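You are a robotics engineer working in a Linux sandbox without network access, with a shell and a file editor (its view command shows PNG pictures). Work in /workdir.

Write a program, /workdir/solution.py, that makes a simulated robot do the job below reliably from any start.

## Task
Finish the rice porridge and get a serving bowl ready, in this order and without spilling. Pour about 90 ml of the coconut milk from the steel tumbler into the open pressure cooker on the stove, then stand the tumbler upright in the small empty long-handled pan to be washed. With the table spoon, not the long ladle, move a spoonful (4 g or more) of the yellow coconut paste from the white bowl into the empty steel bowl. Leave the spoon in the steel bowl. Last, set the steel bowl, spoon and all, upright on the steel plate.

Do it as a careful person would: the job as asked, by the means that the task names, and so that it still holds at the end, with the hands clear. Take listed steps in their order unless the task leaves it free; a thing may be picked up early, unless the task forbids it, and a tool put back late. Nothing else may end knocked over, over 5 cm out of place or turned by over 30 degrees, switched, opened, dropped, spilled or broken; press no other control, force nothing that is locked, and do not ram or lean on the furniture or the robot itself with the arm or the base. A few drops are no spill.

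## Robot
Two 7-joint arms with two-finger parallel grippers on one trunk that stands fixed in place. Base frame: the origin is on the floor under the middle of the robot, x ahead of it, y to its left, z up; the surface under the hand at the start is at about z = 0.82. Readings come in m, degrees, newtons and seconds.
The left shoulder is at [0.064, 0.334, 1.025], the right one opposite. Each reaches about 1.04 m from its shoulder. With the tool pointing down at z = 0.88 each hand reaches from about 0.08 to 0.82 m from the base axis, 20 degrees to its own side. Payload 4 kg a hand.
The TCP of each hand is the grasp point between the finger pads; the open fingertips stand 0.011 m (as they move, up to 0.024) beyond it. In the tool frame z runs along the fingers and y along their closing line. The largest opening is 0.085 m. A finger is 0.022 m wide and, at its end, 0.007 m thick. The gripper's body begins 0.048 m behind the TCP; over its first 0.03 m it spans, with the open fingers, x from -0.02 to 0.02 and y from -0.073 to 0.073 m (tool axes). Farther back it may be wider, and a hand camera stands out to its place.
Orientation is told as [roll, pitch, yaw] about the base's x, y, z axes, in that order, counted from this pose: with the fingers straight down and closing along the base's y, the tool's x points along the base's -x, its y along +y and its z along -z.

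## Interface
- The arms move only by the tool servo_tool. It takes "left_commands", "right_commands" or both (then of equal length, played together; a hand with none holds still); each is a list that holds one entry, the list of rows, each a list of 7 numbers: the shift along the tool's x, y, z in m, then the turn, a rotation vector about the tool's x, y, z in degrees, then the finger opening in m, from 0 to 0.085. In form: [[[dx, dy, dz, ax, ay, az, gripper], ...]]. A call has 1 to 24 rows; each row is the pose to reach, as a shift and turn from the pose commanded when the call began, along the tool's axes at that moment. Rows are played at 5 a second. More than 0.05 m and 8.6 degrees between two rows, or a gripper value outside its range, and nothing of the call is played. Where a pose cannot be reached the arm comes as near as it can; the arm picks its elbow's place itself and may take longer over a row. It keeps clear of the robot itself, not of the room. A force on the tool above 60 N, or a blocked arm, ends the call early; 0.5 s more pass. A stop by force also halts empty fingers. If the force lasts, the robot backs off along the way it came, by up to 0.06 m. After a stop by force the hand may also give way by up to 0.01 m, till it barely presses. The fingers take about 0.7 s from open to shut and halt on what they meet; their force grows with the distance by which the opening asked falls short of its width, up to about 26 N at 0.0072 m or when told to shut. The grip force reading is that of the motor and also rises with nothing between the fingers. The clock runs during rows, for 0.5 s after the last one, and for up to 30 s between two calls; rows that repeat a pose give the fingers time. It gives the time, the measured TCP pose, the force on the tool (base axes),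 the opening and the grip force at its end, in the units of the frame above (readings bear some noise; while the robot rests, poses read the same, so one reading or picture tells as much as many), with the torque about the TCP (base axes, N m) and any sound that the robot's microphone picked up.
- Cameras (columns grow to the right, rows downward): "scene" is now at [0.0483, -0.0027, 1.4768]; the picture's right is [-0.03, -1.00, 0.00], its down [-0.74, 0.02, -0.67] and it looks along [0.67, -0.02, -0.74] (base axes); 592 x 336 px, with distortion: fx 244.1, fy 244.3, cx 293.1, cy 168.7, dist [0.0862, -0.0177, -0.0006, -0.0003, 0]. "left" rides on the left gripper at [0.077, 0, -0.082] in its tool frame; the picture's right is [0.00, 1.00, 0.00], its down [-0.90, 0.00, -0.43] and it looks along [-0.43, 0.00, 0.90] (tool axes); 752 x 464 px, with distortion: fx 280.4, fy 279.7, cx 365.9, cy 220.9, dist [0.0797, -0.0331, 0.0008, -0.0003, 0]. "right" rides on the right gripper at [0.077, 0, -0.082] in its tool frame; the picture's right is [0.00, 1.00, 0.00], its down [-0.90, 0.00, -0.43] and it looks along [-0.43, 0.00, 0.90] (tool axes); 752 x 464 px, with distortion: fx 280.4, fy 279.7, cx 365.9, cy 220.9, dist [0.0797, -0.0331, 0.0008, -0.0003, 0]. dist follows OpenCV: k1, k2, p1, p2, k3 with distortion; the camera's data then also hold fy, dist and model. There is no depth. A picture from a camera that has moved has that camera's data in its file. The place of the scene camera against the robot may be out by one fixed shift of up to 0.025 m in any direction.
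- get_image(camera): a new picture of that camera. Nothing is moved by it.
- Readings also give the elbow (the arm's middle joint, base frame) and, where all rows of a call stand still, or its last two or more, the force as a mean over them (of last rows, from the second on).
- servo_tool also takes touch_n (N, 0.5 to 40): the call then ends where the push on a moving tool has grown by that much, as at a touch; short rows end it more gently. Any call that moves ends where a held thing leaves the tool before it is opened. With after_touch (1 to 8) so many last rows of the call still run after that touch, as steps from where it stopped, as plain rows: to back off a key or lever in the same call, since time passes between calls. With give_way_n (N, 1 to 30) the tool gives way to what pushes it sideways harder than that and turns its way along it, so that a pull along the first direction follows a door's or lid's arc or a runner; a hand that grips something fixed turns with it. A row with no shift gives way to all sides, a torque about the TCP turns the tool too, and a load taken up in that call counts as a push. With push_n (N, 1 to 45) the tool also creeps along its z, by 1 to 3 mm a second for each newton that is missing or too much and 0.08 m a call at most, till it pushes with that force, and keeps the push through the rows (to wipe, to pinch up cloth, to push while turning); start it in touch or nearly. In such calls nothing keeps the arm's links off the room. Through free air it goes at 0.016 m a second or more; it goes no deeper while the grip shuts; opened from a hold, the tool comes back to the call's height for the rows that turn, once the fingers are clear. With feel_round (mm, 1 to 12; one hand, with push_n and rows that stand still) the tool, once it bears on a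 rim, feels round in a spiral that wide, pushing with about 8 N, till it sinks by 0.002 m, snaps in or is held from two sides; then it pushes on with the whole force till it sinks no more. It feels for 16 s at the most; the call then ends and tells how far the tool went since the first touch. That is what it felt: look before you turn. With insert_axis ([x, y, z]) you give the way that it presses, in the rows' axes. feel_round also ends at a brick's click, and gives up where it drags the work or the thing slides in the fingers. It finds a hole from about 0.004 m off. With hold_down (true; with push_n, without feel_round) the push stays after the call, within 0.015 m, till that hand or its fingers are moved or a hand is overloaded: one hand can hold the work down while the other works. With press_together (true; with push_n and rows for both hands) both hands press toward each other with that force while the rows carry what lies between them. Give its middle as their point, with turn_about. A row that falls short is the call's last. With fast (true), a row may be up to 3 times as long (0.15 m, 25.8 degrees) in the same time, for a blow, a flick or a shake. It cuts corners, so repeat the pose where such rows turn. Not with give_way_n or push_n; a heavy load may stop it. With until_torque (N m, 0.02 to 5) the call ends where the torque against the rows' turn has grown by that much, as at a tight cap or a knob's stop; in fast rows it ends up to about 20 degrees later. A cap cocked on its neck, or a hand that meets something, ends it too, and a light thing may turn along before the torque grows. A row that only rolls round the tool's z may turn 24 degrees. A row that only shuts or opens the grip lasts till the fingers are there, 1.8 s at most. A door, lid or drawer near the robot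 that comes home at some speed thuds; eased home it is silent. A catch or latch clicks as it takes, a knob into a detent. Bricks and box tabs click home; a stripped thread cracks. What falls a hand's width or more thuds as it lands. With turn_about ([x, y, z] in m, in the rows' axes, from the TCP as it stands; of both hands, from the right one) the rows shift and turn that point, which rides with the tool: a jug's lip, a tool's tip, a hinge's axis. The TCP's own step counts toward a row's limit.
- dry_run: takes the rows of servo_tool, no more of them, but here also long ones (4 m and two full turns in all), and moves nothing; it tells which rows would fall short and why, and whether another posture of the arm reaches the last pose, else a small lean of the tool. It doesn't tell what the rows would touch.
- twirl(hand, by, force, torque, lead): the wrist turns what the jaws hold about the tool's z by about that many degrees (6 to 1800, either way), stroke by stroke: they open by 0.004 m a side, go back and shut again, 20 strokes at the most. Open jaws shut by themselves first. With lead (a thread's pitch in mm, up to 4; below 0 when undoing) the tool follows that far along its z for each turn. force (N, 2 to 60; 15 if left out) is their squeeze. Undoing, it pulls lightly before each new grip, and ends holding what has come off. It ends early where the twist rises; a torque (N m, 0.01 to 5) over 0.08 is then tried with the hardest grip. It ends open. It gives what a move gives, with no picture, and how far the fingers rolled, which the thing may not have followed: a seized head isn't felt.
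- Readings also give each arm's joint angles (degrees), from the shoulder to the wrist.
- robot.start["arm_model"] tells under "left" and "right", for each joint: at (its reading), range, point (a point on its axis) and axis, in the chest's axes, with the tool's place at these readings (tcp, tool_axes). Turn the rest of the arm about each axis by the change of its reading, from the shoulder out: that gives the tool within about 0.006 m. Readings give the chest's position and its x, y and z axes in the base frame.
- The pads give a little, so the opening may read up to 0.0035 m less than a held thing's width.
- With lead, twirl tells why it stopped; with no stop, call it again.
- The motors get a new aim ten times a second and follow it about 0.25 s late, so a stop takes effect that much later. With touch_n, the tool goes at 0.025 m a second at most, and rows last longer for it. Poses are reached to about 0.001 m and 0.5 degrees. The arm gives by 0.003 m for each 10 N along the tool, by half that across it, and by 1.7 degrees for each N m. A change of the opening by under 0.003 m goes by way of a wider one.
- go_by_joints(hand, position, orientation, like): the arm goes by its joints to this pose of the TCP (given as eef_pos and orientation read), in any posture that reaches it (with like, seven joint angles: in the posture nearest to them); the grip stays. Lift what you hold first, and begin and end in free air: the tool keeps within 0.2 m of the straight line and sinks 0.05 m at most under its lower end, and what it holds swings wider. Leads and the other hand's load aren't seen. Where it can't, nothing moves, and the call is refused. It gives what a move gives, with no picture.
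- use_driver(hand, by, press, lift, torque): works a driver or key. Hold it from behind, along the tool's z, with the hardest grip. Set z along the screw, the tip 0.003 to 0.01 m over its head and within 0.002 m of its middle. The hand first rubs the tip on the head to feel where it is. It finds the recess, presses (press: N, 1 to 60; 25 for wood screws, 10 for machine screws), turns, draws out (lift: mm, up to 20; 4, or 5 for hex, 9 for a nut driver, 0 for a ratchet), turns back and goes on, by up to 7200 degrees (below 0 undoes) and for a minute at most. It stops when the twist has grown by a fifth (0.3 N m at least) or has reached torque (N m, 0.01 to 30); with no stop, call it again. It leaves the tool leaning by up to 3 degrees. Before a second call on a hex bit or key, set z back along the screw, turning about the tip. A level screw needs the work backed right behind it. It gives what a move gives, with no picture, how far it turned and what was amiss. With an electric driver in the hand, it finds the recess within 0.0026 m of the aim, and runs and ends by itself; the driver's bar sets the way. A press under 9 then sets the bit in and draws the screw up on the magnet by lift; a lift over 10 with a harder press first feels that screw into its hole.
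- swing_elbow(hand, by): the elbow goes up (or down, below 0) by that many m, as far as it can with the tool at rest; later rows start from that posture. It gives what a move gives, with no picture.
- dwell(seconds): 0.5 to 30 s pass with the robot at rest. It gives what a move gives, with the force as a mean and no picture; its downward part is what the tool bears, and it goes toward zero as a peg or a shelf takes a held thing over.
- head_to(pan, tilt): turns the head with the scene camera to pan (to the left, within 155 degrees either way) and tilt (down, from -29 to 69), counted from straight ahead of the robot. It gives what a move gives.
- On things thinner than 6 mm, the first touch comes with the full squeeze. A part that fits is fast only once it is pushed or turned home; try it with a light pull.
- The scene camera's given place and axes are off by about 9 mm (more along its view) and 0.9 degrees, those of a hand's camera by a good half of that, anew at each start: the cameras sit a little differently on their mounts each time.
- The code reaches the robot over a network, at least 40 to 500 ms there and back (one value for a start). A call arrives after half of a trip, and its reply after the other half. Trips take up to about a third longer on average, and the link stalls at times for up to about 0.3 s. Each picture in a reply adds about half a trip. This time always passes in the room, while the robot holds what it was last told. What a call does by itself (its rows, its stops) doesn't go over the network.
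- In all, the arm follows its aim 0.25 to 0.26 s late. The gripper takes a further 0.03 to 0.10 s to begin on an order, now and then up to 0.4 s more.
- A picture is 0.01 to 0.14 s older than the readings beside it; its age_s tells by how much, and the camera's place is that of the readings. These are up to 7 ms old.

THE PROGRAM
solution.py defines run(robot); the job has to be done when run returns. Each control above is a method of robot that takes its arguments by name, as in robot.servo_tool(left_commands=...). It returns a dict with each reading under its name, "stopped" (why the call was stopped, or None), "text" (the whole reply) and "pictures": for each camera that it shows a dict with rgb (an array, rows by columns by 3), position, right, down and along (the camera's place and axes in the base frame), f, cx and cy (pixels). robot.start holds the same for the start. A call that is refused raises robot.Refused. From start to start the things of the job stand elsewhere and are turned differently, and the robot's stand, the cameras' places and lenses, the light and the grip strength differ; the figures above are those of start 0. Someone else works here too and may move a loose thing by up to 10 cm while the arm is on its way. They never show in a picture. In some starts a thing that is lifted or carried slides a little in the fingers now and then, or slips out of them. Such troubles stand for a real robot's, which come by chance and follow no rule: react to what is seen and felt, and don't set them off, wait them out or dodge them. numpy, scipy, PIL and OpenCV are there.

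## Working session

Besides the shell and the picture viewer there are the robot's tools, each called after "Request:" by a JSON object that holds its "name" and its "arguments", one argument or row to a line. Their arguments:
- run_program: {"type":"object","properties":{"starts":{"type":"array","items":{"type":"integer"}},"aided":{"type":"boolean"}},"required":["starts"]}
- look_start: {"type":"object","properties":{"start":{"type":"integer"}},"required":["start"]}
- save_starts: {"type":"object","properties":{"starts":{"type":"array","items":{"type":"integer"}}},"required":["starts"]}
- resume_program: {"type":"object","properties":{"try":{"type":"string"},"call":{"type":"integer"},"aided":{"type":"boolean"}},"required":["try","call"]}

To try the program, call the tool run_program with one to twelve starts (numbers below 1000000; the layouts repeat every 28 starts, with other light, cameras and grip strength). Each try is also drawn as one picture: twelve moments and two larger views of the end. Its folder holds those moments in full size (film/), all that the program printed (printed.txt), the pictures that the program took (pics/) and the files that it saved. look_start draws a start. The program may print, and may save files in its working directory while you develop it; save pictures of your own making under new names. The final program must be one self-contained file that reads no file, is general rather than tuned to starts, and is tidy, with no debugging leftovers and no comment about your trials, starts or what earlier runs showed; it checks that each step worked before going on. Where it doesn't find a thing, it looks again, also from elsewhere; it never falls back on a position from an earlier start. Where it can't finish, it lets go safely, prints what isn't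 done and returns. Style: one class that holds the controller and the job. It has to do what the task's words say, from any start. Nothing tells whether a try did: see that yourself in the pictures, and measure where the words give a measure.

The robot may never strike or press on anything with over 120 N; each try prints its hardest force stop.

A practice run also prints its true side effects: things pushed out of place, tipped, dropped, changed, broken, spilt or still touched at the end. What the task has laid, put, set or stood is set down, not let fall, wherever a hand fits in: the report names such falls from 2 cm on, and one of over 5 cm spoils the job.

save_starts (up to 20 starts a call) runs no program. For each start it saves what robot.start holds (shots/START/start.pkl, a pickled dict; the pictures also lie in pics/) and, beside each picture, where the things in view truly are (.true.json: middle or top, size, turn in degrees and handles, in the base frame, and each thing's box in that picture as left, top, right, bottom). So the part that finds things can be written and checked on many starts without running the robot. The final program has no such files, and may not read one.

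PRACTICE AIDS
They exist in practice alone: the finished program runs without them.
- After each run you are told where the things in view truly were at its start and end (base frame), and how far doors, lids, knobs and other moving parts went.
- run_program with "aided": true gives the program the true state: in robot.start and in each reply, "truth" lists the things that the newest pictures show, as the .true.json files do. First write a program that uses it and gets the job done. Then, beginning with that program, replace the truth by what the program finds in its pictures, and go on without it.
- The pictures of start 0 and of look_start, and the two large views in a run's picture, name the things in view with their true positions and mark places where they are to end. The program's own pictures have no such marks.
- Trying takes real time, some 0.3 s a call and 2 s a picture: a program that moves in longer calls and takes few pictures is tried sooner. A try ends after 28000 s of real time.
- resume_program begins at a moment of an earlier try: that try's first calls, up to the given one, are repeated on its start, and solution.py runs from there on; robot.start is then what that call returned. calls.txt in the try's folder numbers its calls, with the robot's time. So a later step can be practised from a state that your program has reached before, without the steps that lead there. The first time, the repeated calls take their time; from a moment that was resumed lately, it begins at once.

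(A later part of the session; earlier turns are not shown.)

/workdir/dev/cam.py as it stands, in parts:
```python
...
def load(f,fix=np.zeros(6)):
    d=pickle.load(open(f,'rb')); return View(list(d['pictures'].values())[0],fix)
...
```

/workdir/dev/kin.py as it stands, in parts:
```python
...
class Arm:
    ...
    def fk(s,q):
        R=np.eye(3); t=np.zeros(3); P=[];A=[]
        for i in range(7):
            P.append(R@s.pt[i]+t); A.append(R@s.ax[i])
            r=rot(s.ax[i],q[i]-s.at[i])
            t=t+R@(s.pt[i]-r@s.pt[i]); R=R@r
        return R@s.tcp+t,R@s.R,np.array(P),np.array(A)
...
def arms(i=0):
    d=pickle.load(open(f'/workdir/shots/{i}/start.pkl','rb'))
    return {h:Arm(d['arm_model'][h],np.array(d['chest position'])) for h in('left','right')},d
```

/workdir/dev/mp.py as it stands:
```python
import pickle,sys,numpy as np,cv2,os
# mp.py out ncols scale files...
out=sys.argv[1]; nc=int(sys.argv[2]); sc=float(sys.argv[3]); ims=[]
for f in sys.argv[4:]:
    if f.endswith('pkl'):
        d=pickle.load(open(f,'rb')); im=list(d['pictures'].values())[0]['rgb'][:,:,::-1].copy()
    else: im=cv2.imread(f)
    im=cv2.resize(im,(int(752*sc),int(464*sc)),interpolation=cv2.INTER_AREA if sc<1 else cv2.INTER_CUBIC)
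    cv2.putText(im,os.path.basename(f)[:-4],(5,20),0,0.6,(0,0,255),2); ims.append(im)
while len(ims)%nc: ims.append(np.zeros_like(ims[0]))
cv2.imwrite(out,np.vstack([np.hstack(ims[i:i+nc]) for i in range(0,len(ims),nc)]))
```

View /workdir/out/a.png

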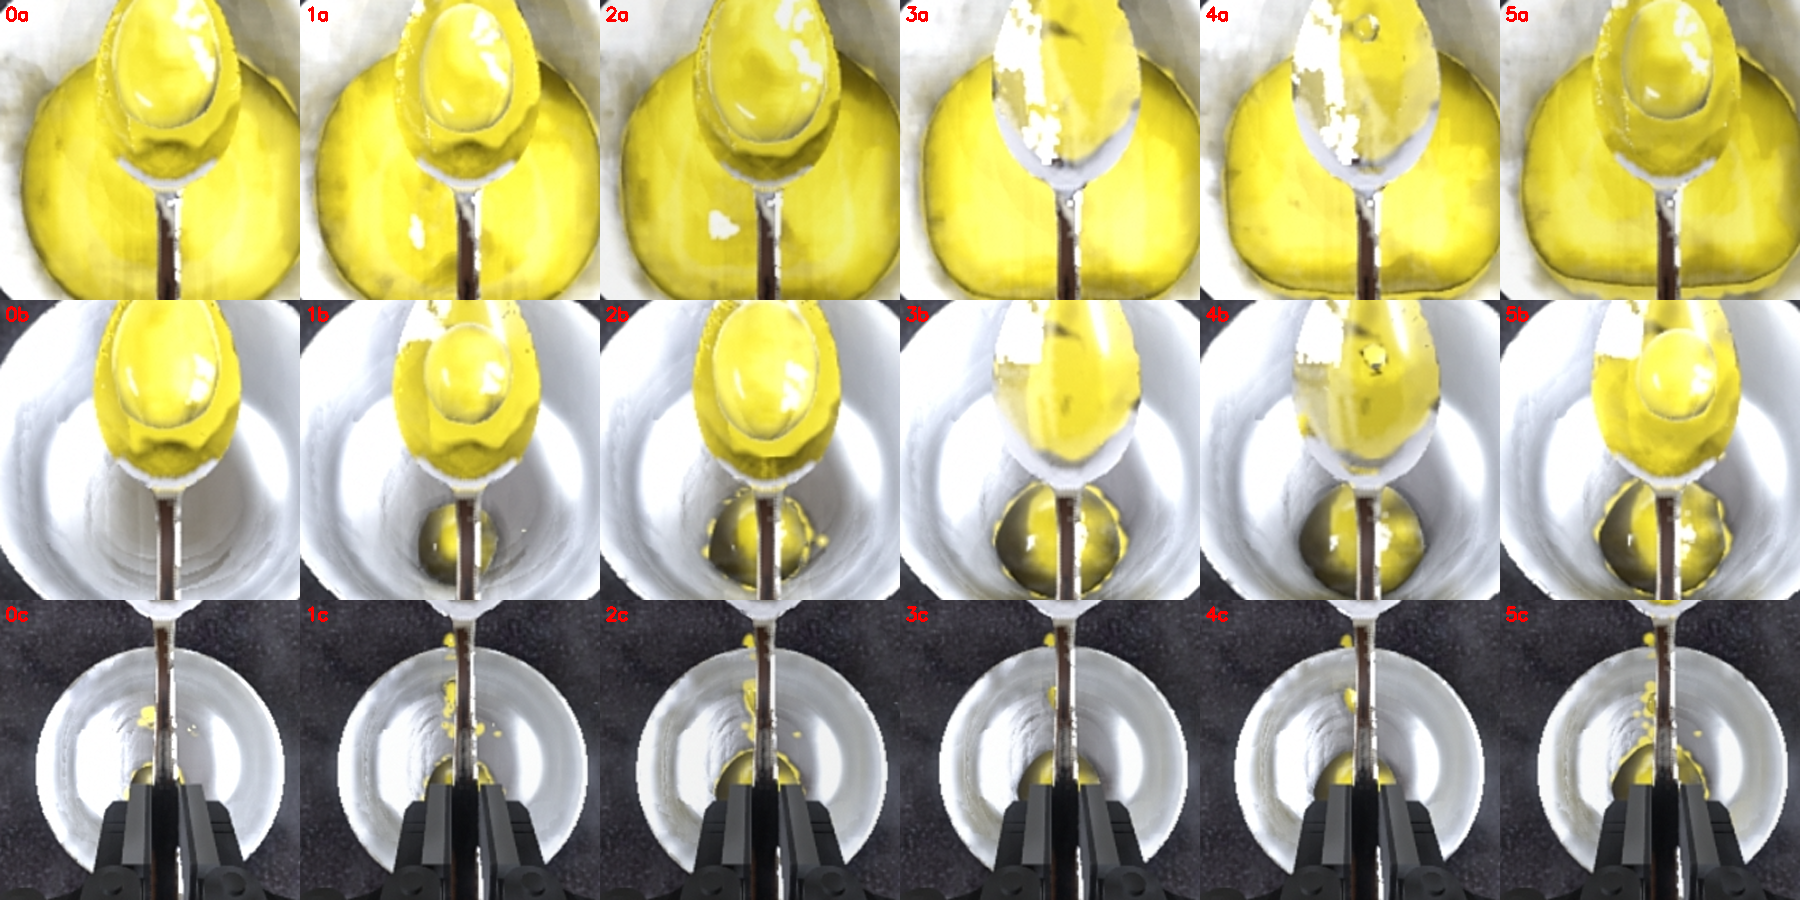

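View /workdir/out/b.png

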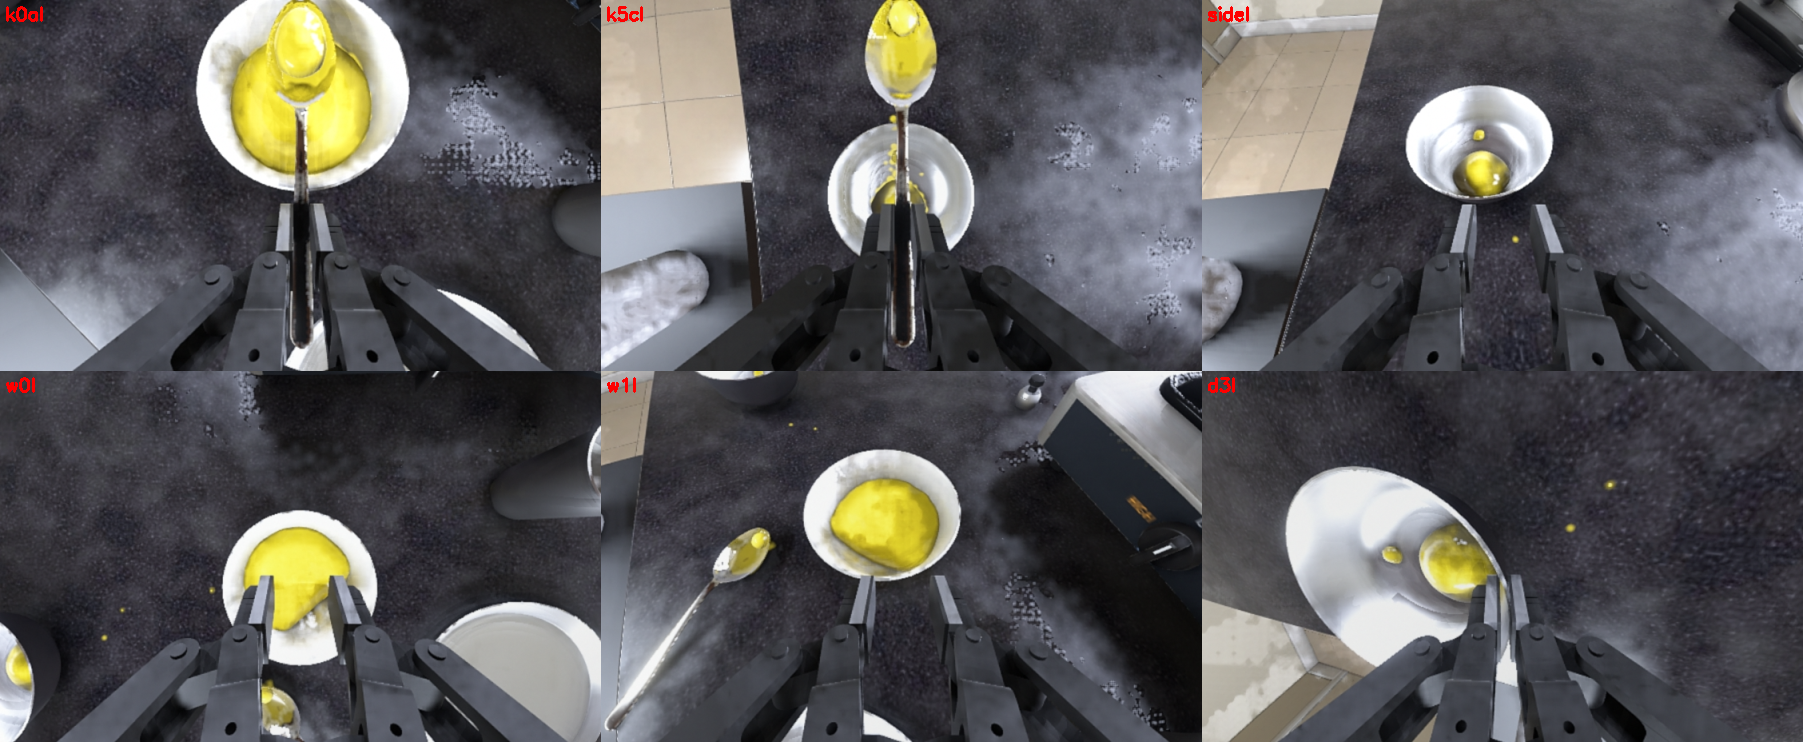

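```bash
cd /workdir && python3 - <<'E'
import sys; sys.path.insert(0,'dev')
from kin import *
np.set_printoptions(precision=4,suppress=True,linewidth=170)
A,d=arms(0)
for h in A:
    p,R,P,Ax=A[h].fk(np.zeros(7)); print(h,p,R,P,Ax,A[h].rng,sep='\n')
print(d.keys())
import json
for t in json.load(open('shots/0/pics/000_scene.true.json')) if True else []: print(t)
E
ls shots/0/pics; python3 dev/mp.py out/a.png 5 0.5 $(for i in $(seq 0 19); do echo shots/$i/pics/000_scene.png; done)
```

```text
left
[0.06   0.3287 2.0694]
[[-1.      0.0001 -0.    ]
 [-0.0001 -1.      0.    ]
 [-0.      0.      1.    ]]
[[0.0601 0.33   0.8964]
 [0.0601 0.3354 1.0248]
 [0.0601 0.3417 1.2352]
 [0.0601 0.3354 1.4456]
 [0.0601 0.329  1.654 ]
 [0.0601 0.3289 1.7599]
 [0.06   0.3286 1.9273]]
[[ 0.      0.     -1.    ]
 [-0.      1.      0.    ]
 [-0.     -0.      1.    ]
 [-0.      1.     -0.    ]
 [ 0.     -0.      1.    ]
 [-0.0001  1.     -0.    ]
 [-0.      0.      1.    ]]
[[-175.  175.]
 [-126.  126.]
 [-175.  175.]
 [   2.  145.]
 [-175.  175.]
 [-117.  117.]
 [-175.  175.]]
right
[ 0.0599 -0.3287  2.0694]
[[-1.      0.0001 -0.0001]
 [-0.0001 -1.     -0.    ]
 [-0.0001 -0.      1.    ]]
[[ 0.0601 -0.33    0.8964]
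 [ 0.0601 -0.3354  1.0248]
 [ 0.0601 -0.3418  1.2352]
 [ 0.0601 -0.3354  1.4456]
 [ 0.06   -0.329   1.6539]
 [ 0.06   -0.3288  1.7599]
 [ 0.06   -0.3287  1.9274]]
[[ 0.      0.      1.    ]
 [-0.      1.      0.    ]
 [ 0.0001  0.     -1.    ]
 [-0.0001  1.      0.    ]
 [ 0.0001 -0.     -1.    ]
 [-0.      1.      0.    ]
 [ 0.0001  0.     -1.    ]]
[[-175.  175.]
 [-126.  126.]
 [-175.  175.]
 [   2.  145.]
 [-175.  175.]
 [-117.  117.]
 [-175.  175.]]
dict_keys(['stopped', 'text', 'time', 'left_eef_pos', 'left_orientation', 'left_force', 'left_ft_torque', 'left_gripper_width', 'left_grasp_force', 'left_joint angles', 'left_elbow', 'right_eef_pos', 'right_orientation', 'right_force', 'right_ft_torque', 'right_gripper_width', 'right_grasp_force', 'right_joint angles', 'right_elbow', 'chest position', 'chest axes', 'head pan, tilt', 'pictures', 'arm_model'])
time_s
things
000_left.json
000_left.png
000_left.true.json
000_right.json
000_right.png
000_right.true.json
000_scene.json
000_scene.png
000_scene.true.json
```

View /workdir/out/a.png

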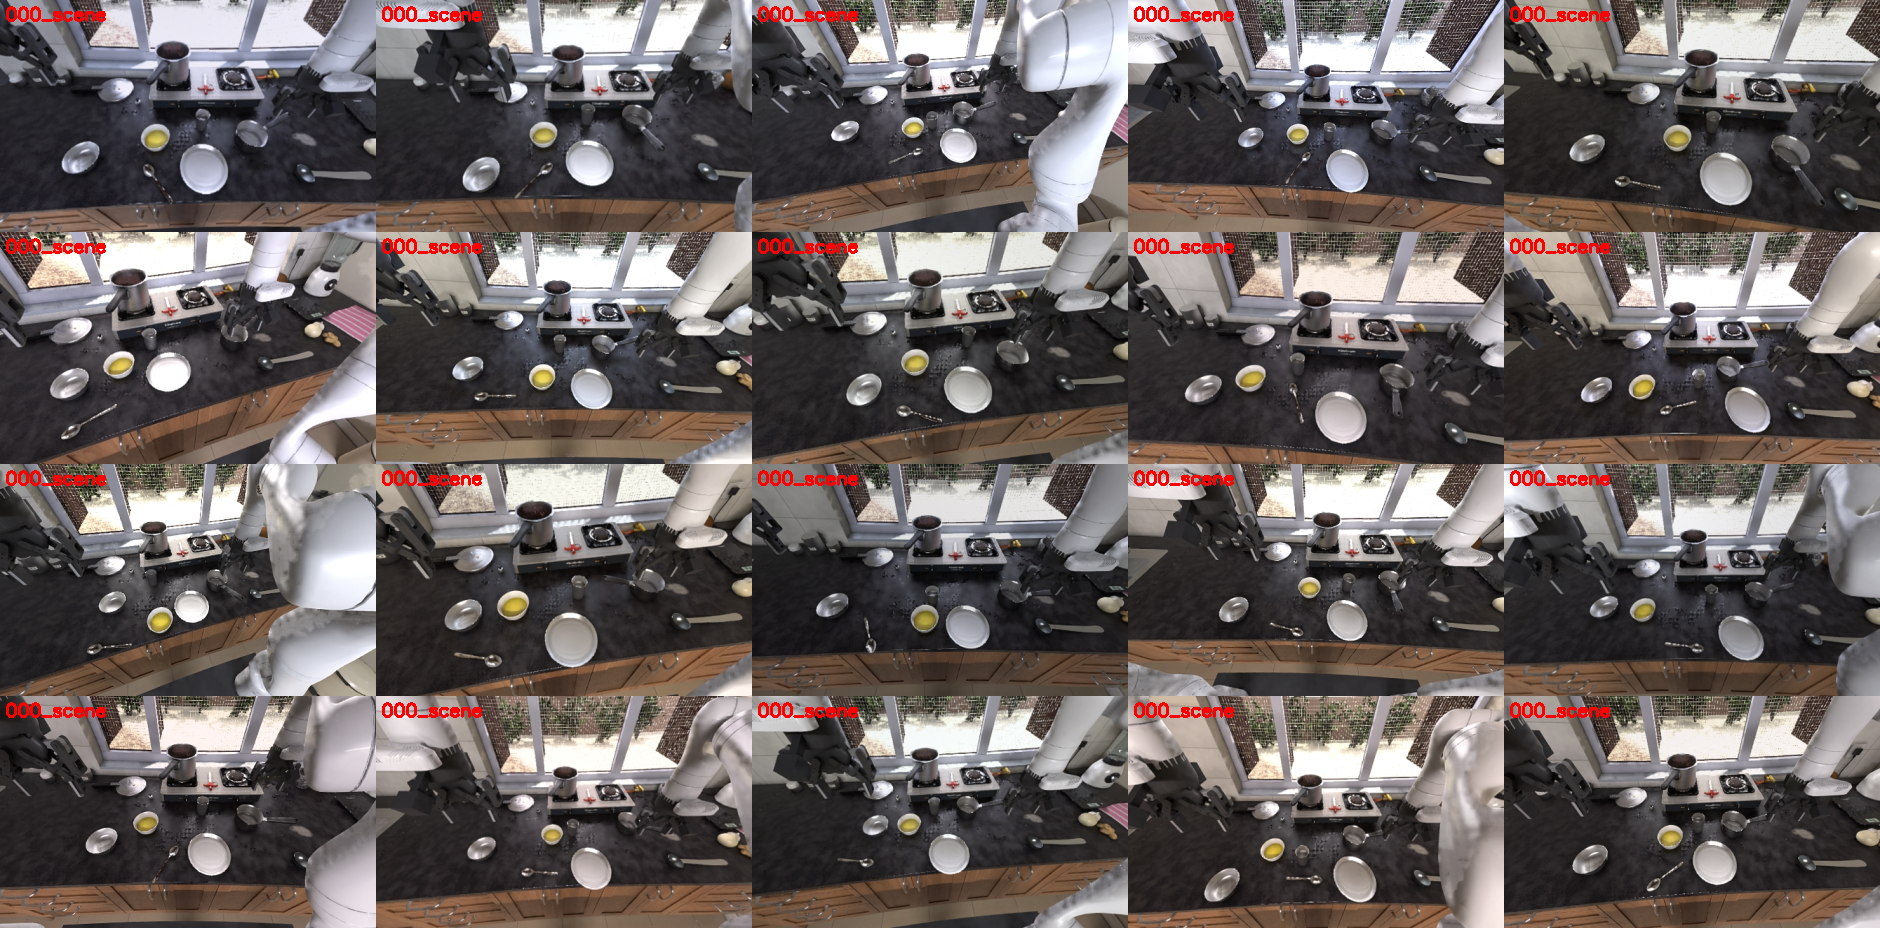

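```bash
cd /workdir && python3 - <<'E'
import json,glob,pickle,numpy as np
L={}
for i in range(20):
    T={}
    for f in glob.glob(f'shots/{i}/pics/*.true.json'):
        for t in json.load(open(f))['things']:
            if 'centre' in t: T[t['name']]=t
    L[i]=T
    d=pickle.load(open(f'shots/{i}/start.pkl','rb'))
    if i==0:
        for k,t in T.items(): print(t)
    print(i,d['left_eef_pos'],d['right_eef_pos'],d['chest position'],' | '.join('%s %.2f %.2f %d'%(k[:6],*t['centre'][:2],t['yaw']) for k,t in sorted(T.items()) if k[:5] in('steel','white','spoon','small','tumbl','pan','press','cooke')))
pickle.dump(L,open('out/layouts.pkl','wb'))
E
```

```text
{'name': 'tumbler of coconut milk', 'centre': [0.566, -0.1, 0.866], 'size': [0.069, 0.069, 0.092], 'yaw': -60.0, 'tilt': 0, 'foot_top_z': [0.82, 0.912], 'box': [122, 234, 188, 286]}
{'name': 'pressure cooker', 'centre': [0.793, 0.058, 1.003], 'size': [0.215, 0.367, 0.14], 'yaw': -90.0, 'tilt': 0, 'foot_top_z': [0.933, 1.073], 'box': [217, 345, 289, 487]}
{'name': 'milk pan', 'centre': [0.504, -0.397, 0.869], 'size': [0.288, 0.145, 0.098], 'yaw': -68.0, 'tilt': 0, 'foot_top_z': [0.82, 0.918], 'handles': [[0.539, -0.475, 0.896]], 'box': [-73, 177, 81, 272]}
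{'name': 'spoon', 'centre': [0.293, 0.108, 0.829], 'size': [0.189, 0.039, 0.018], 'yaw': 42.0, 'tilt': 0, 'foot_top_z': [0.82, 0.838], 'handles': [[0.274, 0.09, 0.828]], 'box': [201, 62, 292, 154]}
{'name': 'white bowl of coconut paste', 'centre': [0.475, 0.13, 0.85], 'size': [0.132, 0.132, 0.059], 'yaw': -83.0, 'tilt': 0, 'foot_top_z': [0.82, 0.879], 'box': [232, 183, 304, 248]}
{'name': 'steel bowl', 'centre': [0.391, 0.43, 0.845], 'size': [0.132, 0.132, 0.051], 'yaw': -174.0, 'tilt': 0, 'foot_top_z': [0.82, 0.871], 'box': [394, 132, 472, 207]}
{'name': 'ladle', 'centre': [0.318, -0.627, 0.825], 'size': [0.318, 0.068, 0.05], 'yaw': -89.0, 'tilt': 10, 'foot_top_z': [0.774, 0.876], 'box': [-78, 110, -62, 164]}
{'name': 'right burner knob', 'centre': [0.666, -0.291, 0.873], 'handles': [[0.656, -0.291, 0.873]], 'moves': 'turns', 'axis': [-1.0, 0.0, 0.0], 'pivot': [0.674, -0.291, 0.873], 'now': 0.0, 'shut_open': [0.0, 180.0], 'box': [68, 289, 94, 309]}
{'name': 'steel plate', 'centre': [0.35, -0.09, 0.83], 'size': [0.208, 0.208, 0.02], 'yaw': -90.0, 'tilt': 0, 'foot_top_z': [0.82, 0.84], 'box': [72, 78, 201, 200]}
0 [0.3308, 0.3192, 1.2799] [0.3738, -0.3353, 1.1293] [0.0001, 0.0, 1.0248] pressu 0.79 0.06 -90 | spoon 0.29 0.11 42 | steel  0.39 0.43 -174 | steel  0.35 -0.09 -90 | tumble 0.57 -0.10 -60 | white  0.47 0.13 -83
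1 [0.3244, 0.1906, 1.2801] [0.499, -0.3353, 1.1295] [0.0001, 0.0, 1.0248] pressu 0.89 0.01 -90 | spoon 0.38 0.14 -47 | steel  0.39 0.35 86 | steel  0.46 -0.09 82 | tumble 0.70 -0.10 -86 | white  0.58 0.12 79
2 [0.3093, 0.2141, 1.28] [0.4991, -0.3353, 1.1296] [-0.0001, -0.0001, 1.0248] pressu 0.89 0.01 -90 | spoon 0.41 0.10 -79 | steel  0.59 0.44 35 | steel  0.43 -0.20 89 | tumble 0.59 -0.06 6 | white  0.56 0.06 90
3 [0.2843, 0.2462, 1.2794] [0.3735, -0.3356, 1.1291] [-0.0, -0.0002, 1.0247] pressu 0.89 0.06 -90 | spoon 0.41 0.12 -34 | steel  0.55 0.42 -144 | steel  0.41 -0.13 -88 | tumble 0.61 -0.04 -177 | white  0.59 0.15 -90
4 [0.3482, 0.4172, 1.2799] [0.3741, -0.3356, 1.1291] [0.0001, 0.0, 1.0248] pressu 0.84 0.06 -90 | spoon 0.34 0.26 87 | steel  0.45 0.52 158 | steel  0.40 -0.09 -90 | tumble 0.65 -0.03 116 | white  0.54 0.13 -137
5 [0.311, 0.2118, 1.2801] [0.3734, -0.3354, 1.1292] [0.0002, -0.0001, 1.025] pressu 0.89 0.01 -90 | spoon 0.40 0.23 110 | steel  0.56 0.30 -175 | steel  0.52 -0.10 75 | tumble 0.70 -0.04 103 | white  0.59 0.11 3
6 [0.329, 0.3213, 1.2799] [0.374, -0.3356, 1.1293] [0.0001, -0.0001, 1.0248] pressu 0.89 0.01 -90 | spoon 0.38 0.29 92 | steel  0.51 0.46 -122 | steel  0.41 -0.18 9 | tumble 0.67 -0.02 88 | white  0.45 0.07 -176
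7 [0.3292, 0.1823, 1.28] [0.3735, -0.3353, 1.1292] [-0.0003, -0.0001, 1.0247] pressu 0.84 -0.04 -90 | spoon 0.32 0.03 70 | steel  0.44 0.25 52 | steel  0.40 -0.19 -90 | tumble 0.66 -0.25 -115 | white  0.54 0.04 -10
8 [0.3119, 0.3377, 1.2795] [0.3738, -0.3355, 1.1292] [0.0002, -0.0003, 1.025] pressu 0.89 0.06 -90 | spoon 0.50 0.10 23 | steel  0.51 0.51 -26 | steel  0.45 -0.09 -90 | tumble 0.67 0.12 -32 | white  0.58 0.33 -77
9 [0.322, 0.3283, 1.2798] [0.3738, -0.3355, 1.1291] [0.0001, -0.0001, 1.0248] pressu 0.84 0.06 -90 | spoon 0.39 0.06 106 | steel  0.46 0.49 -127 | steel  0.38 -0.28 -97 | tumble 0.51 -0.05 -5 | white  0.47 0.26 117
10 [0.3226, 0.1935, 1.2801] [0.3735, -0.3358, 1.1291] [-0.0, 0.0, 1.0248] pressu 0.89 -0.04 -90 | spoon 0.35 0.25 80 | steel  0.57 0.25 119 | steel  0.45 -0.19 -90 | tumble 0.69 0.02 -100 | white  0.39 0.00 -175
11 [0.3023, 0.2239, 1.28] [0.3738, -0.3356, 1.1292] [0.0001, 0.0001, 1.025] pressu 0.84 0.01 -90 | spoon 0.35 0.26 -110 | steel  0.51 0.33 24 | steel  0.37 -0.10 7 | tumble 0.57 -0.17 51 | white  0.53 0.13 -18
12 [0.367, 0.4003, 1.2797] [0.3737, -0.3356, 1.1293] [0.0001, -0.0001, 1.0246] pressu 0.89 0.06 -90 | spoon 0.40 0.31 -150 | steel  0.52 0.52 -40 | steel  0.42 -0.16 102 | tumble 0.56 0.01 -176 | white  0.44 0.05 -3
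13 [0.3135, 0.2078, 1.2799] [0.3736, -0.3352, 1.1294] [-0.0002, 0.0, 1.0248] pressu 0.84 -0.04 -90 | spoon 0.32 0.16 -105 | steel  0.40 0.44 156 | steel  0.38 -0.16 -10 | tumble 0.58 -0.18 95 | white  0.54 0.05 -90
14 [0.2871, 0.2432, 1.2796] [0.499, -0.3352, 1.1296] [-0.0001, 0.0001, 1.0247] pressu 0.89 0.01 -90 | spoon 0.37 0.05 -99 | steel  0.57 0.50 56 | steel  0.42 -0.23 -77 | tumble 0.65 -0.10 -35 | white  0.54 0.28 -97
15 [0.2878, 0.2426, 1.2795] [0.499, -0.3353, 1.1294] [0.0, -0.0001, 1.0249] pressu 0.84 0.01 -90 | spoon 0.35 0.07 -32 | steel  0.44 0.38 41 | steel  0.40 -0.14 -90 | tumble 0.67 -0.13 -88 | white  0.55 0.19 -7
16 [0.3099, 0.2131, 1.2799] [0.3734, -0.3357, 1.1292] [0.0, 0.0001, 1.0249] pressu 0.89 -0.04 -90 | spoon 0.39 0.11 86 | steel  0.52 0.44 166 | steel  0.40 -0.16 89 | tumble 0.63 -0.08 -116 | white  0.59 0.05 -90
17 [0.3285, 0.1833, 1.28] [0.3738, -0.3356, 1.1293] [-0.0, -0.0001, 1.0248] pressu 0.89 0.01 -90 | spoon 0.41 0.37 -105 | steel  0.59 0.30 -177 | steel  0.40 -0.10 -87 | tumble 0.70 -0.04 66 | white  0.57 0.11 -175
18 [0.2907, 0.2392, 1.2795] [0.3734, -0.3354, 1.1292] [0.0001, 0.0003, 1.0248] pressu 0.84 0.01 -90 | spoon 0.37 0.03 -96 | steel  0.35 0.41 -119 | steel  0.37 -0.23 -96 | tumble 0.46 0.04 -8 | white  0.51 0.22 163
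19 [0.2797, 0.2515, 1.279] [0.374, -0.3354, 1.1291] [-0.0, -0.0, 1.0249] pressu 0.84 0.01 -90 | spoon 0.35 0.09 126 | steel  0.43 0.43 -164 | steel  0.40 -0.14 -90 | tumble 0.60 -0.08 73 | white  0.52 0.08 112
```

```bash
cd /workdir && ls runs/008_start0/pics | head -5; cat runs/008_start0/pics/*left.json | head -30; cat > dev/core.py <<'E'
import itertools
from types import SimpleNamespace

import cv2
import numpy as np
from scipy.ndimage import gaussian_filter1d, map_coordinates
from scipy.optimize import brentq, least_squares
from scipy.spatial.transform import Rotation

X, Y, Z = np.eye(3)
inv = np.linalg.inv
norm = np.linalg.norm
SIDE = {"left": 1, "right": -1}


def shift(offset):
    pose = np.eye(4)
    pose[:3, 3] = offset
    return pose


def turn(axis, degrees=1.0):
    pose = np.eye(4)
    pose[:3, :3] = Rotation.from_rotvec(np.multiply(axis, degrees), degrees=True).as_matrix()
    return pose


def aim(point, heading, pitch):
    return shift(point) @ turn(Z, heading) @ turn(Y, -pitch) @ turn(X, 180)


def place(pose, points):
    return np.asarray(points) @ pose[:3, :3].T + pose[:3, 3]


def between(a, b):
    step = inv(a) @ b
    return step[:3, 3], Rotation.from_matrix(step[:3, :3]).as_rotvec(degrees=True)


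def along(path, pace=1.0):
    steps = [between(a, b) for a, b in zip(path, path[1:])]
    lengths = [max(norm(move) / 0.045, norm(roll) / 8, 1e-3) / pace for move, roll in steps]
    marks = np.r_[0, np.cumsum(lengths)]

    def pose_at(mark):
        k = min(np.searchsorted(marks, mark, side="right") - 1, len(steps) - 1)
        part = (mark - marks[k]) / lengths[k]
        return path[k] @ shift(steps[k][0] * part) @ turn(steps[k][1], part)

    return marks[-1], pose_at


class Cook:
    def __init__(self, robot):
        self.robot = robot
        self.readings = dict(robot.start)
        self.opening = {hand: 0.085 for hand in SIDE}

    def call(self, control, **arguments):
        reply = getattr(self.robot, control)(**arguments)
        self.readings.update(reply)
        return reply

    def tool(self, hand):
        pose = shift(self.readings[hand + "_eef_pos"])
        pose[:3, :3] = Rotation.from_euler("xyz", self.readings[hand + "_orientation"], degrees=True).as_matrix()
        return pose @ turn(Y, 180)

    def move(self, hand, *goals, pace=1.0, **options):
        length, pose_at = along([self.tool(hand), *goals], pace)
        cuts = np.linspace(0, length, int(np.ceil(length / 22)) + 1)
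        for first, last in zip(cuts, cuts[1:]):
            count = np.arange(int(np.ceil(last - first)) + 2) + 1
            ease = np.cumsum(np.minimum(np.minimum(count, count[::-1]), 3))
            poses = [pose_at(first + (last - first) * part / ease[-1]) for part in ease]
            rows = [[*np.concatenate(between(self.tool(hand), pose)).tolist(), self.opening[hand]] for pose in poses]
            stopped = self.call("servo_tool", **{hand + "_commands": [rows]}, **options)["stopped"]
            if stopped:
                return stopped
            off, skew = map(norm, between(self.tool(hand), poses[-1]))
            if off > 0.012 or skew > 4:
                raise RuntimeError(f"the {hand} arm fell short")

    def posture(self, hand, pose):
        upper, fore, reach = 0.421, 0.314, 0.309
        wrist = place(pose, -reach * Z) - [0.06, 0.335 * SIDE[hand], 1.025]
        far = norm(wrist)
        swing = np.degrees(np.arctan2(wrist[1], wrist[0]))
        lean = np.degrees(np.arccos(wrist[2] / far) - np.arccos(np.clip((upper**2 + far**2 - fore**2) / (2 * upper * far), -1, 1)))
        bend = np.degrees(np.arccos(np.clip((far**2 - upper**2 - fore**2) / (2 * upper * fore), -1, 1)))
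        m = inv(turn(Z, swing) @ turn(Y, lean + bend)) @ pose @ turn(Z, 180)
        sign = 1 if m[0, 2] >= 0 else -1
        roll = np.degrees(np.arctan2(sign * m[1, 2], sign * m[0, 2]))
        nod = sign * np.degrees(np.arccos(np.clip(m[2, 2], -1, 1)))
        twist = np.degrees(np.arctan2(sign * m[2, 1], -sign * m[2, 0]))
        s = SIDE[hand]
        return np.array([-s * swing, lean, 0, bend, s * roll, nod, s * twist])

    def jump(self, hand, pose):
        angles = Rotation.from_matrix((pose @ turn(Y, 180))[:3, :3]).as_euler("xyz", degrees=True)
        self.call("go_by_joints", hand=hand, position=pose[:3, 3].tolist(), orientation=angles.tolist(),
                  like=self.posture(hand, pose).tolist())
E
cat > dev/e8.py <<'E'

import pickle
def run(robot):
    c=Cook(robot); out=[]
    for h,s in SIDE.items(): c.jump(h,aim([0.40,s*0.33,1.18],0,22))
    for h,s in SIDE.items():
        for k,P in enumerate([aim([0.40,s*0.33,1.18],0,22),aim([0.48,s*0.18,1.16],s*65,30),aim([0.48,s*0.22,1.27],-s*20,55),aim([0.42,s*0.40,1.12],-s*75,35)]):
            if k: c.move(h,P)
            c.call('dwell',seconds=0.6)
            r=c.call('get_image',camera=h)
            print(h,k,c.readings['time'],c.readings[h+'_joint angles'],c.posture(h,P).round(),[a.round(4) for a in between(c.tool(h),P)])
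            out.append(dict(hand=h,pic=r['pictures'][h],truth=r.get('truth'),tool=c.tool(h),width=c.readings[h+'_gripper_width']))
        c.move(h,aim([0.40,s*0.40,1.18],0,22))
    pickle.dump(out,open('survey.pkl','wb'))
E
cat dev/core.py dev/e8.py > solution.py; python3 - <<'E'
import sys; sys.path.insert(0,'dev')
import kin
from core import *
A,d=kin.arms(0)
class R: start=d
c=Cook(R)
for h,s in SIDE.items():
  for P in [aim([0.40,s*0.33,1.18],0,22),aim([0.48,s*0.18,1.16],s*65,30),aim([0.48,s*0.22,1.27],-s*20,55),aim([0.42,s*0.40,1.12],-s*75,35),aim([0.4,0.2,0.85],170,30),aim([0.5,s*0.2,0.88],40,70)]:
    q=c.posture(h,P); p,Rr,_,_=A[h].fk(q); print(h,q.round(),(p-P[:3,3]).round(4),np.abs(Rr-P[:3,:3]).max().round(3))
E
df -h /workdir | tail -1
```

```text
000_left.json
000_left.png
000_right.json
000_right.png
000_scene.json
{"position": [0.2547, 0.3188, 1.361], "right": [0.0, 1.0, 0.0012], "down": [0.9025, -0.0005, 0.4306], "along": [0.4306, 0.0009, -0.9025], "f": 280.4, "cx": 365.9, "cy": 220.9, "fy": 279.7, "dist": [0.0797, -0.0331, 0.0008, -0.0003, 0], "model": "radial", "age_s": 0.052}{"position": [0.2846, 0.0993, 1.1082], "right": [0.6688, -0.7435, 0.0004], "down": [-0.7411, -0.6667, -0.0799], "along": [0.0596, 0.0531, -0.9968], "f": 280.4, "cx": 365.9, "cy": 220.9, "fy": 279.7, "dist": [0.0797, -0.0331, 0.0008, -0.0003, 0], "model": "radial", "age_s": 0.043}{"position": [0.2853, 0.0997, 1.0289], "right": [0.6688, -0.7435, 0.0008], "down": [-0.7411, -0.6667, -0.0795], "along": [0.0597, 0.0526, -0.9969], "f": 280.4, "cx": 365.9, "cy": 220.9, "fy": 279.7, "dist": [0.0797, -0.0331, 0.0008, -0.0003, 0], "model": "radial", "age_s": 0.054}{"position": [0.2844, 0.0994, 0.9559], "right": [0.6687, -0.7436, 0.0011], "down": [-0.7412, -0.6666, -0.0796], "along": [0.0599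, 0.0523, -0.9968], "f": 280.4, "cx": 365.9, "cy": 220.9, "fy": 279.7, "dist": [0.0797, -0.0331, 0.0008, -0.0003, 0], "model": "radial", "age_s": 0.029}{"position": [0.2832, 0.0992, 1.0774], "right": [0.6686, -0.7436, 0.0007], "down": [-0.7412, -0.6667, -0.0785], "along": [0.0588, 0.052, -0.997], "f": 280.4, "cx": 365.9, "cy": 220.9, "fy": 279.7, "dist": [0.0797, -0.0331, 0.0008, -0.0003, 0], "model": "radial", "age_s": 0.025}{"position": [0.4248, 0.086, 1.0178], "right": [0.6686, -0.7437, 0.0021], "down": [-0.7412, -0.6666, -0.0799], "along": [0.0608, 0.0518, -0.9968], "f": 280.4, "cx": 365.9, "cy": 220.9, "fy": 279.7, "dist": [0.0797, -0.0331, 0.0008, -0.0003, 0], "model": "radial", "age_s": 0.023}{"position": [0.3817, 0.3543, 1.0318], "right": [0.9944, -0.1063, 0.0001], "down": [-0.1059, -0.9912, -0.08], "along": [0.0085, 0.0796, -0.9968], "f": 280.4, "cx": 365.9, "cy": 220.9, "fy": 279.7, "dist": [0.0797, -0.0331, 0.0008, -0.0003, 0], "model": "radial", "age_s": 0.045}{"position": [0.3949, 0.4497, 1.0814], "right": [0.9942, -0.1083, -0.0027], "down": [-0.1082, -0.9941, 0.0099], "along": [-0.0038, -0.0095, -0.9999], "f": 280.4, "cx": 365.9, "cy": 220.9, "fy": 279.7, "dist": [0.0797, -0.0331, 0.0008, -0.0003, 0], "model": "radial", "age_s": 0.035}{"position": [0.4267, 0.0836, 1.0187], "right": [0.6698, -0.7426, 0.002], "down": [-0.74, -0.6676, -0.082], "along": [0.0622, 0.0534, -0.9967], "f": 280.4, "cx": 365.9, "cy": 220.9, "fy": 279.7, "dist": [0.0797, -0.0331, 0.0008, -0.0003, 0], "model": "radial", "age_s": 0.034}{"position": [0.3844, 0.3531, 1.0321], "right": [0.9942, -0.1077, -0.0022], "down": [-0.1075, -0.9908, -0.0829], "along": [0.0068, 0.0826, -0.9965], "f": 280.4, "cx": 365.9, "cy": 220.9, "fy": 279.7, "dist": [0.0797, -0.0331, 0.0008, -0.0003, 0], "model":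 "radial", "age_s": 0.046}{"position": [0.3927, 0.4499, 1.08], "right": [0.9949, -0.1015, 0.0003], "down": [-0.1015, -0.9948, 0.01], "along": [-0.0007, -0.0099, -0.9999], "f": 280.4, "cx": 365.9, "cy": 220.9, "fy": 279.7, "dist": [0.0797, -0.0331, 0.0008, -0.0003, 0], "model": "radial", "age_s": 0.023}{"position": [0.4266, 0.0856, 1.0171], "right": [0.6715, -0.741, 0.0004], "down": [-0.7387, -0.6696, -0.0778], "along": [0.0579, 0.052, -0.997], "f": 280.4, "cx": 365.9, "cy": 220.9, "fy": 279.7, "dist": [0.0797, -0.0331, 0.0008, -0.0003, 0], "model": "radial", "age_s": 0.045}{"position": [0.3834, 0.3526, 1.0322], "right": [0.9943, -0.1072, 0.0025], "down": [-0.1067, -0.9911, -0.0803], "along": [0.0111, 0.0796, -0.9967], "f": 280.4, "cx": 365.9, "cy": 220.9, "fy": 279.7, "dist": [0.0797, -0.0331, 0.0008, -0.0003, 0], "model": "radial", "age_s": 0.046}{"position": [0.3938, 0.4504, 1.0801], "right": [0.9947, -0.1032, -0.0019], "down": [-0.1033, -0.9946, 0.0103], "along": [-0.0029, -0.01, -0.9999], "f": 280.4, "cx": 365.9, "cy": 220.9, "fy": 279.7, "dist": [0.0797, -0.0331, 0.0008, -0.0003, 0], "model": "radial", "age_s": 0.037}{"position": [0.426, 0.0852, 1.018], "right": [0.6694, -0.743, -0.0011], "down": [-0.7405, -0.6671, -0.0804], "along": [0.059, 0.0546, -0.9967], "f": 280.4, "cx": 365.9, "cy": 220.9, "fy": 279.7, "dist": [0.0797, -0.0331, 0.0008, -0.0003, 0], "model": "radial", "age_s": 0.047}{"position": [0.3846, 0.3525, 1.0328], "right": [0.9943, -0.1068, -0.0033], "down": [-0.1067, -0.991, -0.0812], "along": [0.0054, 0.0812, -0.9967], "f": 280.4, "cx": 365.9, "cy": 220.9, "fy": 279.7, "dist": [0.0797, -0.0331, 0.0008, -0.0003, 0], "model": "radial", "age_s": 0.035}{"position": [0.3925, 0.4482, 1.0814], "right": [0.9941, -0.1076, -0.0011], "down": [-0.1076, -0.9942, 0.0051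], "along": [-0.0016, -0.0049, -1.0], "f": 280.4, "cx": 365.9, "cy": 220.9, "fy": 279.7, "dist": [0.0797, -0.0331, 0.0008, -0.0003, 0], "model": "radial", "age_s": 0.035}{"position": [0.4246, 0.0844, 1.0176], "right": [0.6707, -0.7418, -0.0017], "down": [-0.7394, -0.6683, -0.0813], "along": [0.0593, 0.0558, -0.9967], "f": 280.4, "cx": 365.9, "cy": 220.9, "fy": 279.7, "dist": [0.0797, -0.0331, 0.0008, -0.0003, 0], "model": "radial", "age_s": 0.048}{"position": [0.3833, 0.3535, 1.0326], "right": [0.9944, -0.1059, -0.0031], "down": [-0.1058, -0.9914, -0.0774], "along": [0.0051, 0.0773, -0.997], "f": 280.4, "cx": 365.9, "cy": 220.9, "fy": 279.7, "dist": [0.0797, -0.0331, 0.0008, -0.0003, 0], "model": "radial", "age_s": 0.037}{"position": [0.3941, 0.4492, 1.0809], "right": [0.9941, -0.1089, 0.0015], "down": [-0.1089, -0.9941, 0.0056], "along": [0.0009, -0.0057, -1.0], "f": 280.4, "cx": 365.9, "cy": 220.9, "fy": 279.7, "dist": [0.0797, -0.0331, 0.0008, -0.0003, 0], "model": "radial", "age_s": 0.051}{"position": [0.4256, 0.0849, 1.0175], "right": [0.6699, -0.7424, -0.0003], "down": [-0.74, -0.6678, -0.0809], "along": [0.06, 0.0545, -0.9967], "f": 280.4, "cx": 365.9, "cy": 220.9, "fy": 279.7, "dist": [0.0797, -0.0331, 0.0008, -0.0003, 0], "model": "radial", "age_s": 0.049}{"position": [0.381, 0.3519, 1.0325], "right": [0.9945, -0.1055, 0.0042], "down": [-0.1048, -0.9913, -0.0801], "along": [0.0126, 0.0792, -0.9968], "f": 280.4, "cx": 365.9, "cy": 220.9, "fy": 279.7, "dist": [0.0797, -0.0331, 0.0008, -0.0003, 0], "model": "radial", "age_s": 0.038}{"position": [0.3924, 0.449, 1.0799], "right": [0.9948, -0.1026, 0.0006], "down": [-0.1026, -0.9947, 0.0068], "along": [-0.0001, -0.0068, -1.0], "f": 280.4, "cx": 365.9, "cy": 220.9, "fy": 279.7, "dist": [0.0797, -0.0331, 0.0008, -0.0003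, 0], "model": "radial", "age_s": 0.028}{"position": [0.4364, 0.4287, 1.1499], "right": [-0.0021, -1.0, -0.0031], "down": [-0.9955, 0.0018, 0.0945], "along": [-0.0945, 0.0033, -0.9955], "f": 280.4, "cx": 365.9, "cy": 220.9, "fy": 279.7, "dist": [0.0797, -0.0331, 0.0008, -0.0003, 0], "model": "radial", "age_s": 0.035}{"position": [0.469, 0.3418, 0.949], "right": [-0.0002, -0.9563, -0.2923], "down": [-0.9025, -0.1257, 0.412], "along": [-0.4308, 0.2639, -0.863], "f": 280.4, "cx": 365.9, "cy": 220.9, "fy": 279.7, "dist": [0.0797, -0.0331, 0.0008, -0.0003, 0], "model": "radial", "age_s": 0.041}{"position": [0.4691, 0.3418, 0.9489], "right": [-0.0011, -0.9564, -0.292], "down": [-0.9024, -0.1249, 0.4124], "along": [-0.4309, 0.264, -0.8629], "f": 280.4, "cx": 365.9, "cy": 220.9, "fy": 279.7, "dist": [0.0797, -0.0331, 0.0008, -0.0003, 0], "model": "radial", "age_s": 0.052}{"position": [0.4693, 0.3429, 0.9773], "right": [-0.0004, -0.9571, -0.2899], "down": [-0.9025, -0.1243, 0.4122], "along": [-0.4305, 0.2618, -0.8638], "f": 280.4, "cx": 365.9, "cy": 220.9, "fy": 279.7, "dist": [0.0797, -0.0331, 0.0008, -0.0003, 0], "model": "radial", "age_s": 0.052}{"position": [0.4343, 0.4275, 1.1519], "right": [-0.0002, -1.0, -0.003], "down": [-0.9956, 0.0, 0.094], "along": [-0.094, 0.003, -0.9956], "f": 280.4, "cx": 365.9, "cy": 220.9, "fy": 279.7, "dist": [0.0797, -0.0331, 0.0008, -0.0003, 0], "model": "radial", "age_s": 0.033}{"position": [0.3931, 0.2876, 1.0337], "right": [0.9946, -0.1038, -0.0054], "down": [-0.0927, -0.8628, -0.4971], "along": [0.047, 0.4949, -0.8677], "f": 280.4, "cx": 365.9, "cy": 220.9, "fy": 279.7, "dist": [0.0797, -0.0331, 0.0008, -0.0003, 0], "model": "radial", "age_s": 0.036}{"position": [0.512, 0.1289, 1.0743], "right": [0.0007, -1.0, -0.0062], "down": [-1.0, -0.0007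, 0.009], "along": [-0.009, 0.0062, -0.9999], "f": 280.4, "cx": 365.9, "cy": 220.9, "fy": 279.7, "dist": [0.0797, -0.0331, 0.0008, -0.0003, 0], "model": "radial", "age_s": 0.049}{"position": [0.4505, 0.0189, 1.0401], "right": [0.9389, -0.3443, 0.003], "down": [-0.3119, -0.854, -0.4164], "along": [0.146, 0.39, -0.9091], "f": 280.4, "cx": 365.9, "cy": 220.9, "fy": 279.7, "dist": [0.0797, -0.0331, 0.0008, -0.0003, 0], "model": "radial", "age_s": 0.037}left [  1. -12.   0.  97.   0.  73.  -1.] [ 0.0007 -0.0063 -0.0008] 0.0
left [  40.   21.    0.   68.   29.   99. -102.] [-0.0004 -0.0059 -0.001 ] 0.0
left [  9. -18.   0. 104. -14.  40.  17.] [ 0.0007 -0.0065 -0.0005] 0.0
left [-37.  12.   0.  90. -32.  92. 115.] [ 0.0013 -0.0061 -0.0007] 0.0
left [ 18.  43.   0.  90.  -4.  77. 174.] [-0.0004 -0.0063 -0.001 ] 0.0
left [  56.   50.    0.  118.   80.   72. -168.] [-0.0007 -0.0049 -0.001 ] 0.0
right [  1. -12.   0.  97.   0.  73.  -1.] [ 0.0007  0.0064 -0.0008] 0.0
right [  40.   21.    0.   68.   29.   99. -102.] [-0.0004  0.0059 -0.001 ] 0.0
right [  9. -18.   0. 104. -14.  40.  17.] [ 0.0007  0.0066 -0.0005] 0.0
right [-37.  12.   0.  90. -32.  92. 115.] [ 0.0012  0.0062 -0.0007] 0.0
right [ 46.  71.   0.  28. -25.  98. 124.] [-0.0011  0.0061 -0.0006] 0.0
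right [-13.  53.   0. 148.  49. -83.  17.] [ 0.0002  0.0067 -0.0006] 0.0
/dev/vda        252G  1.8G   80G   3% /
```

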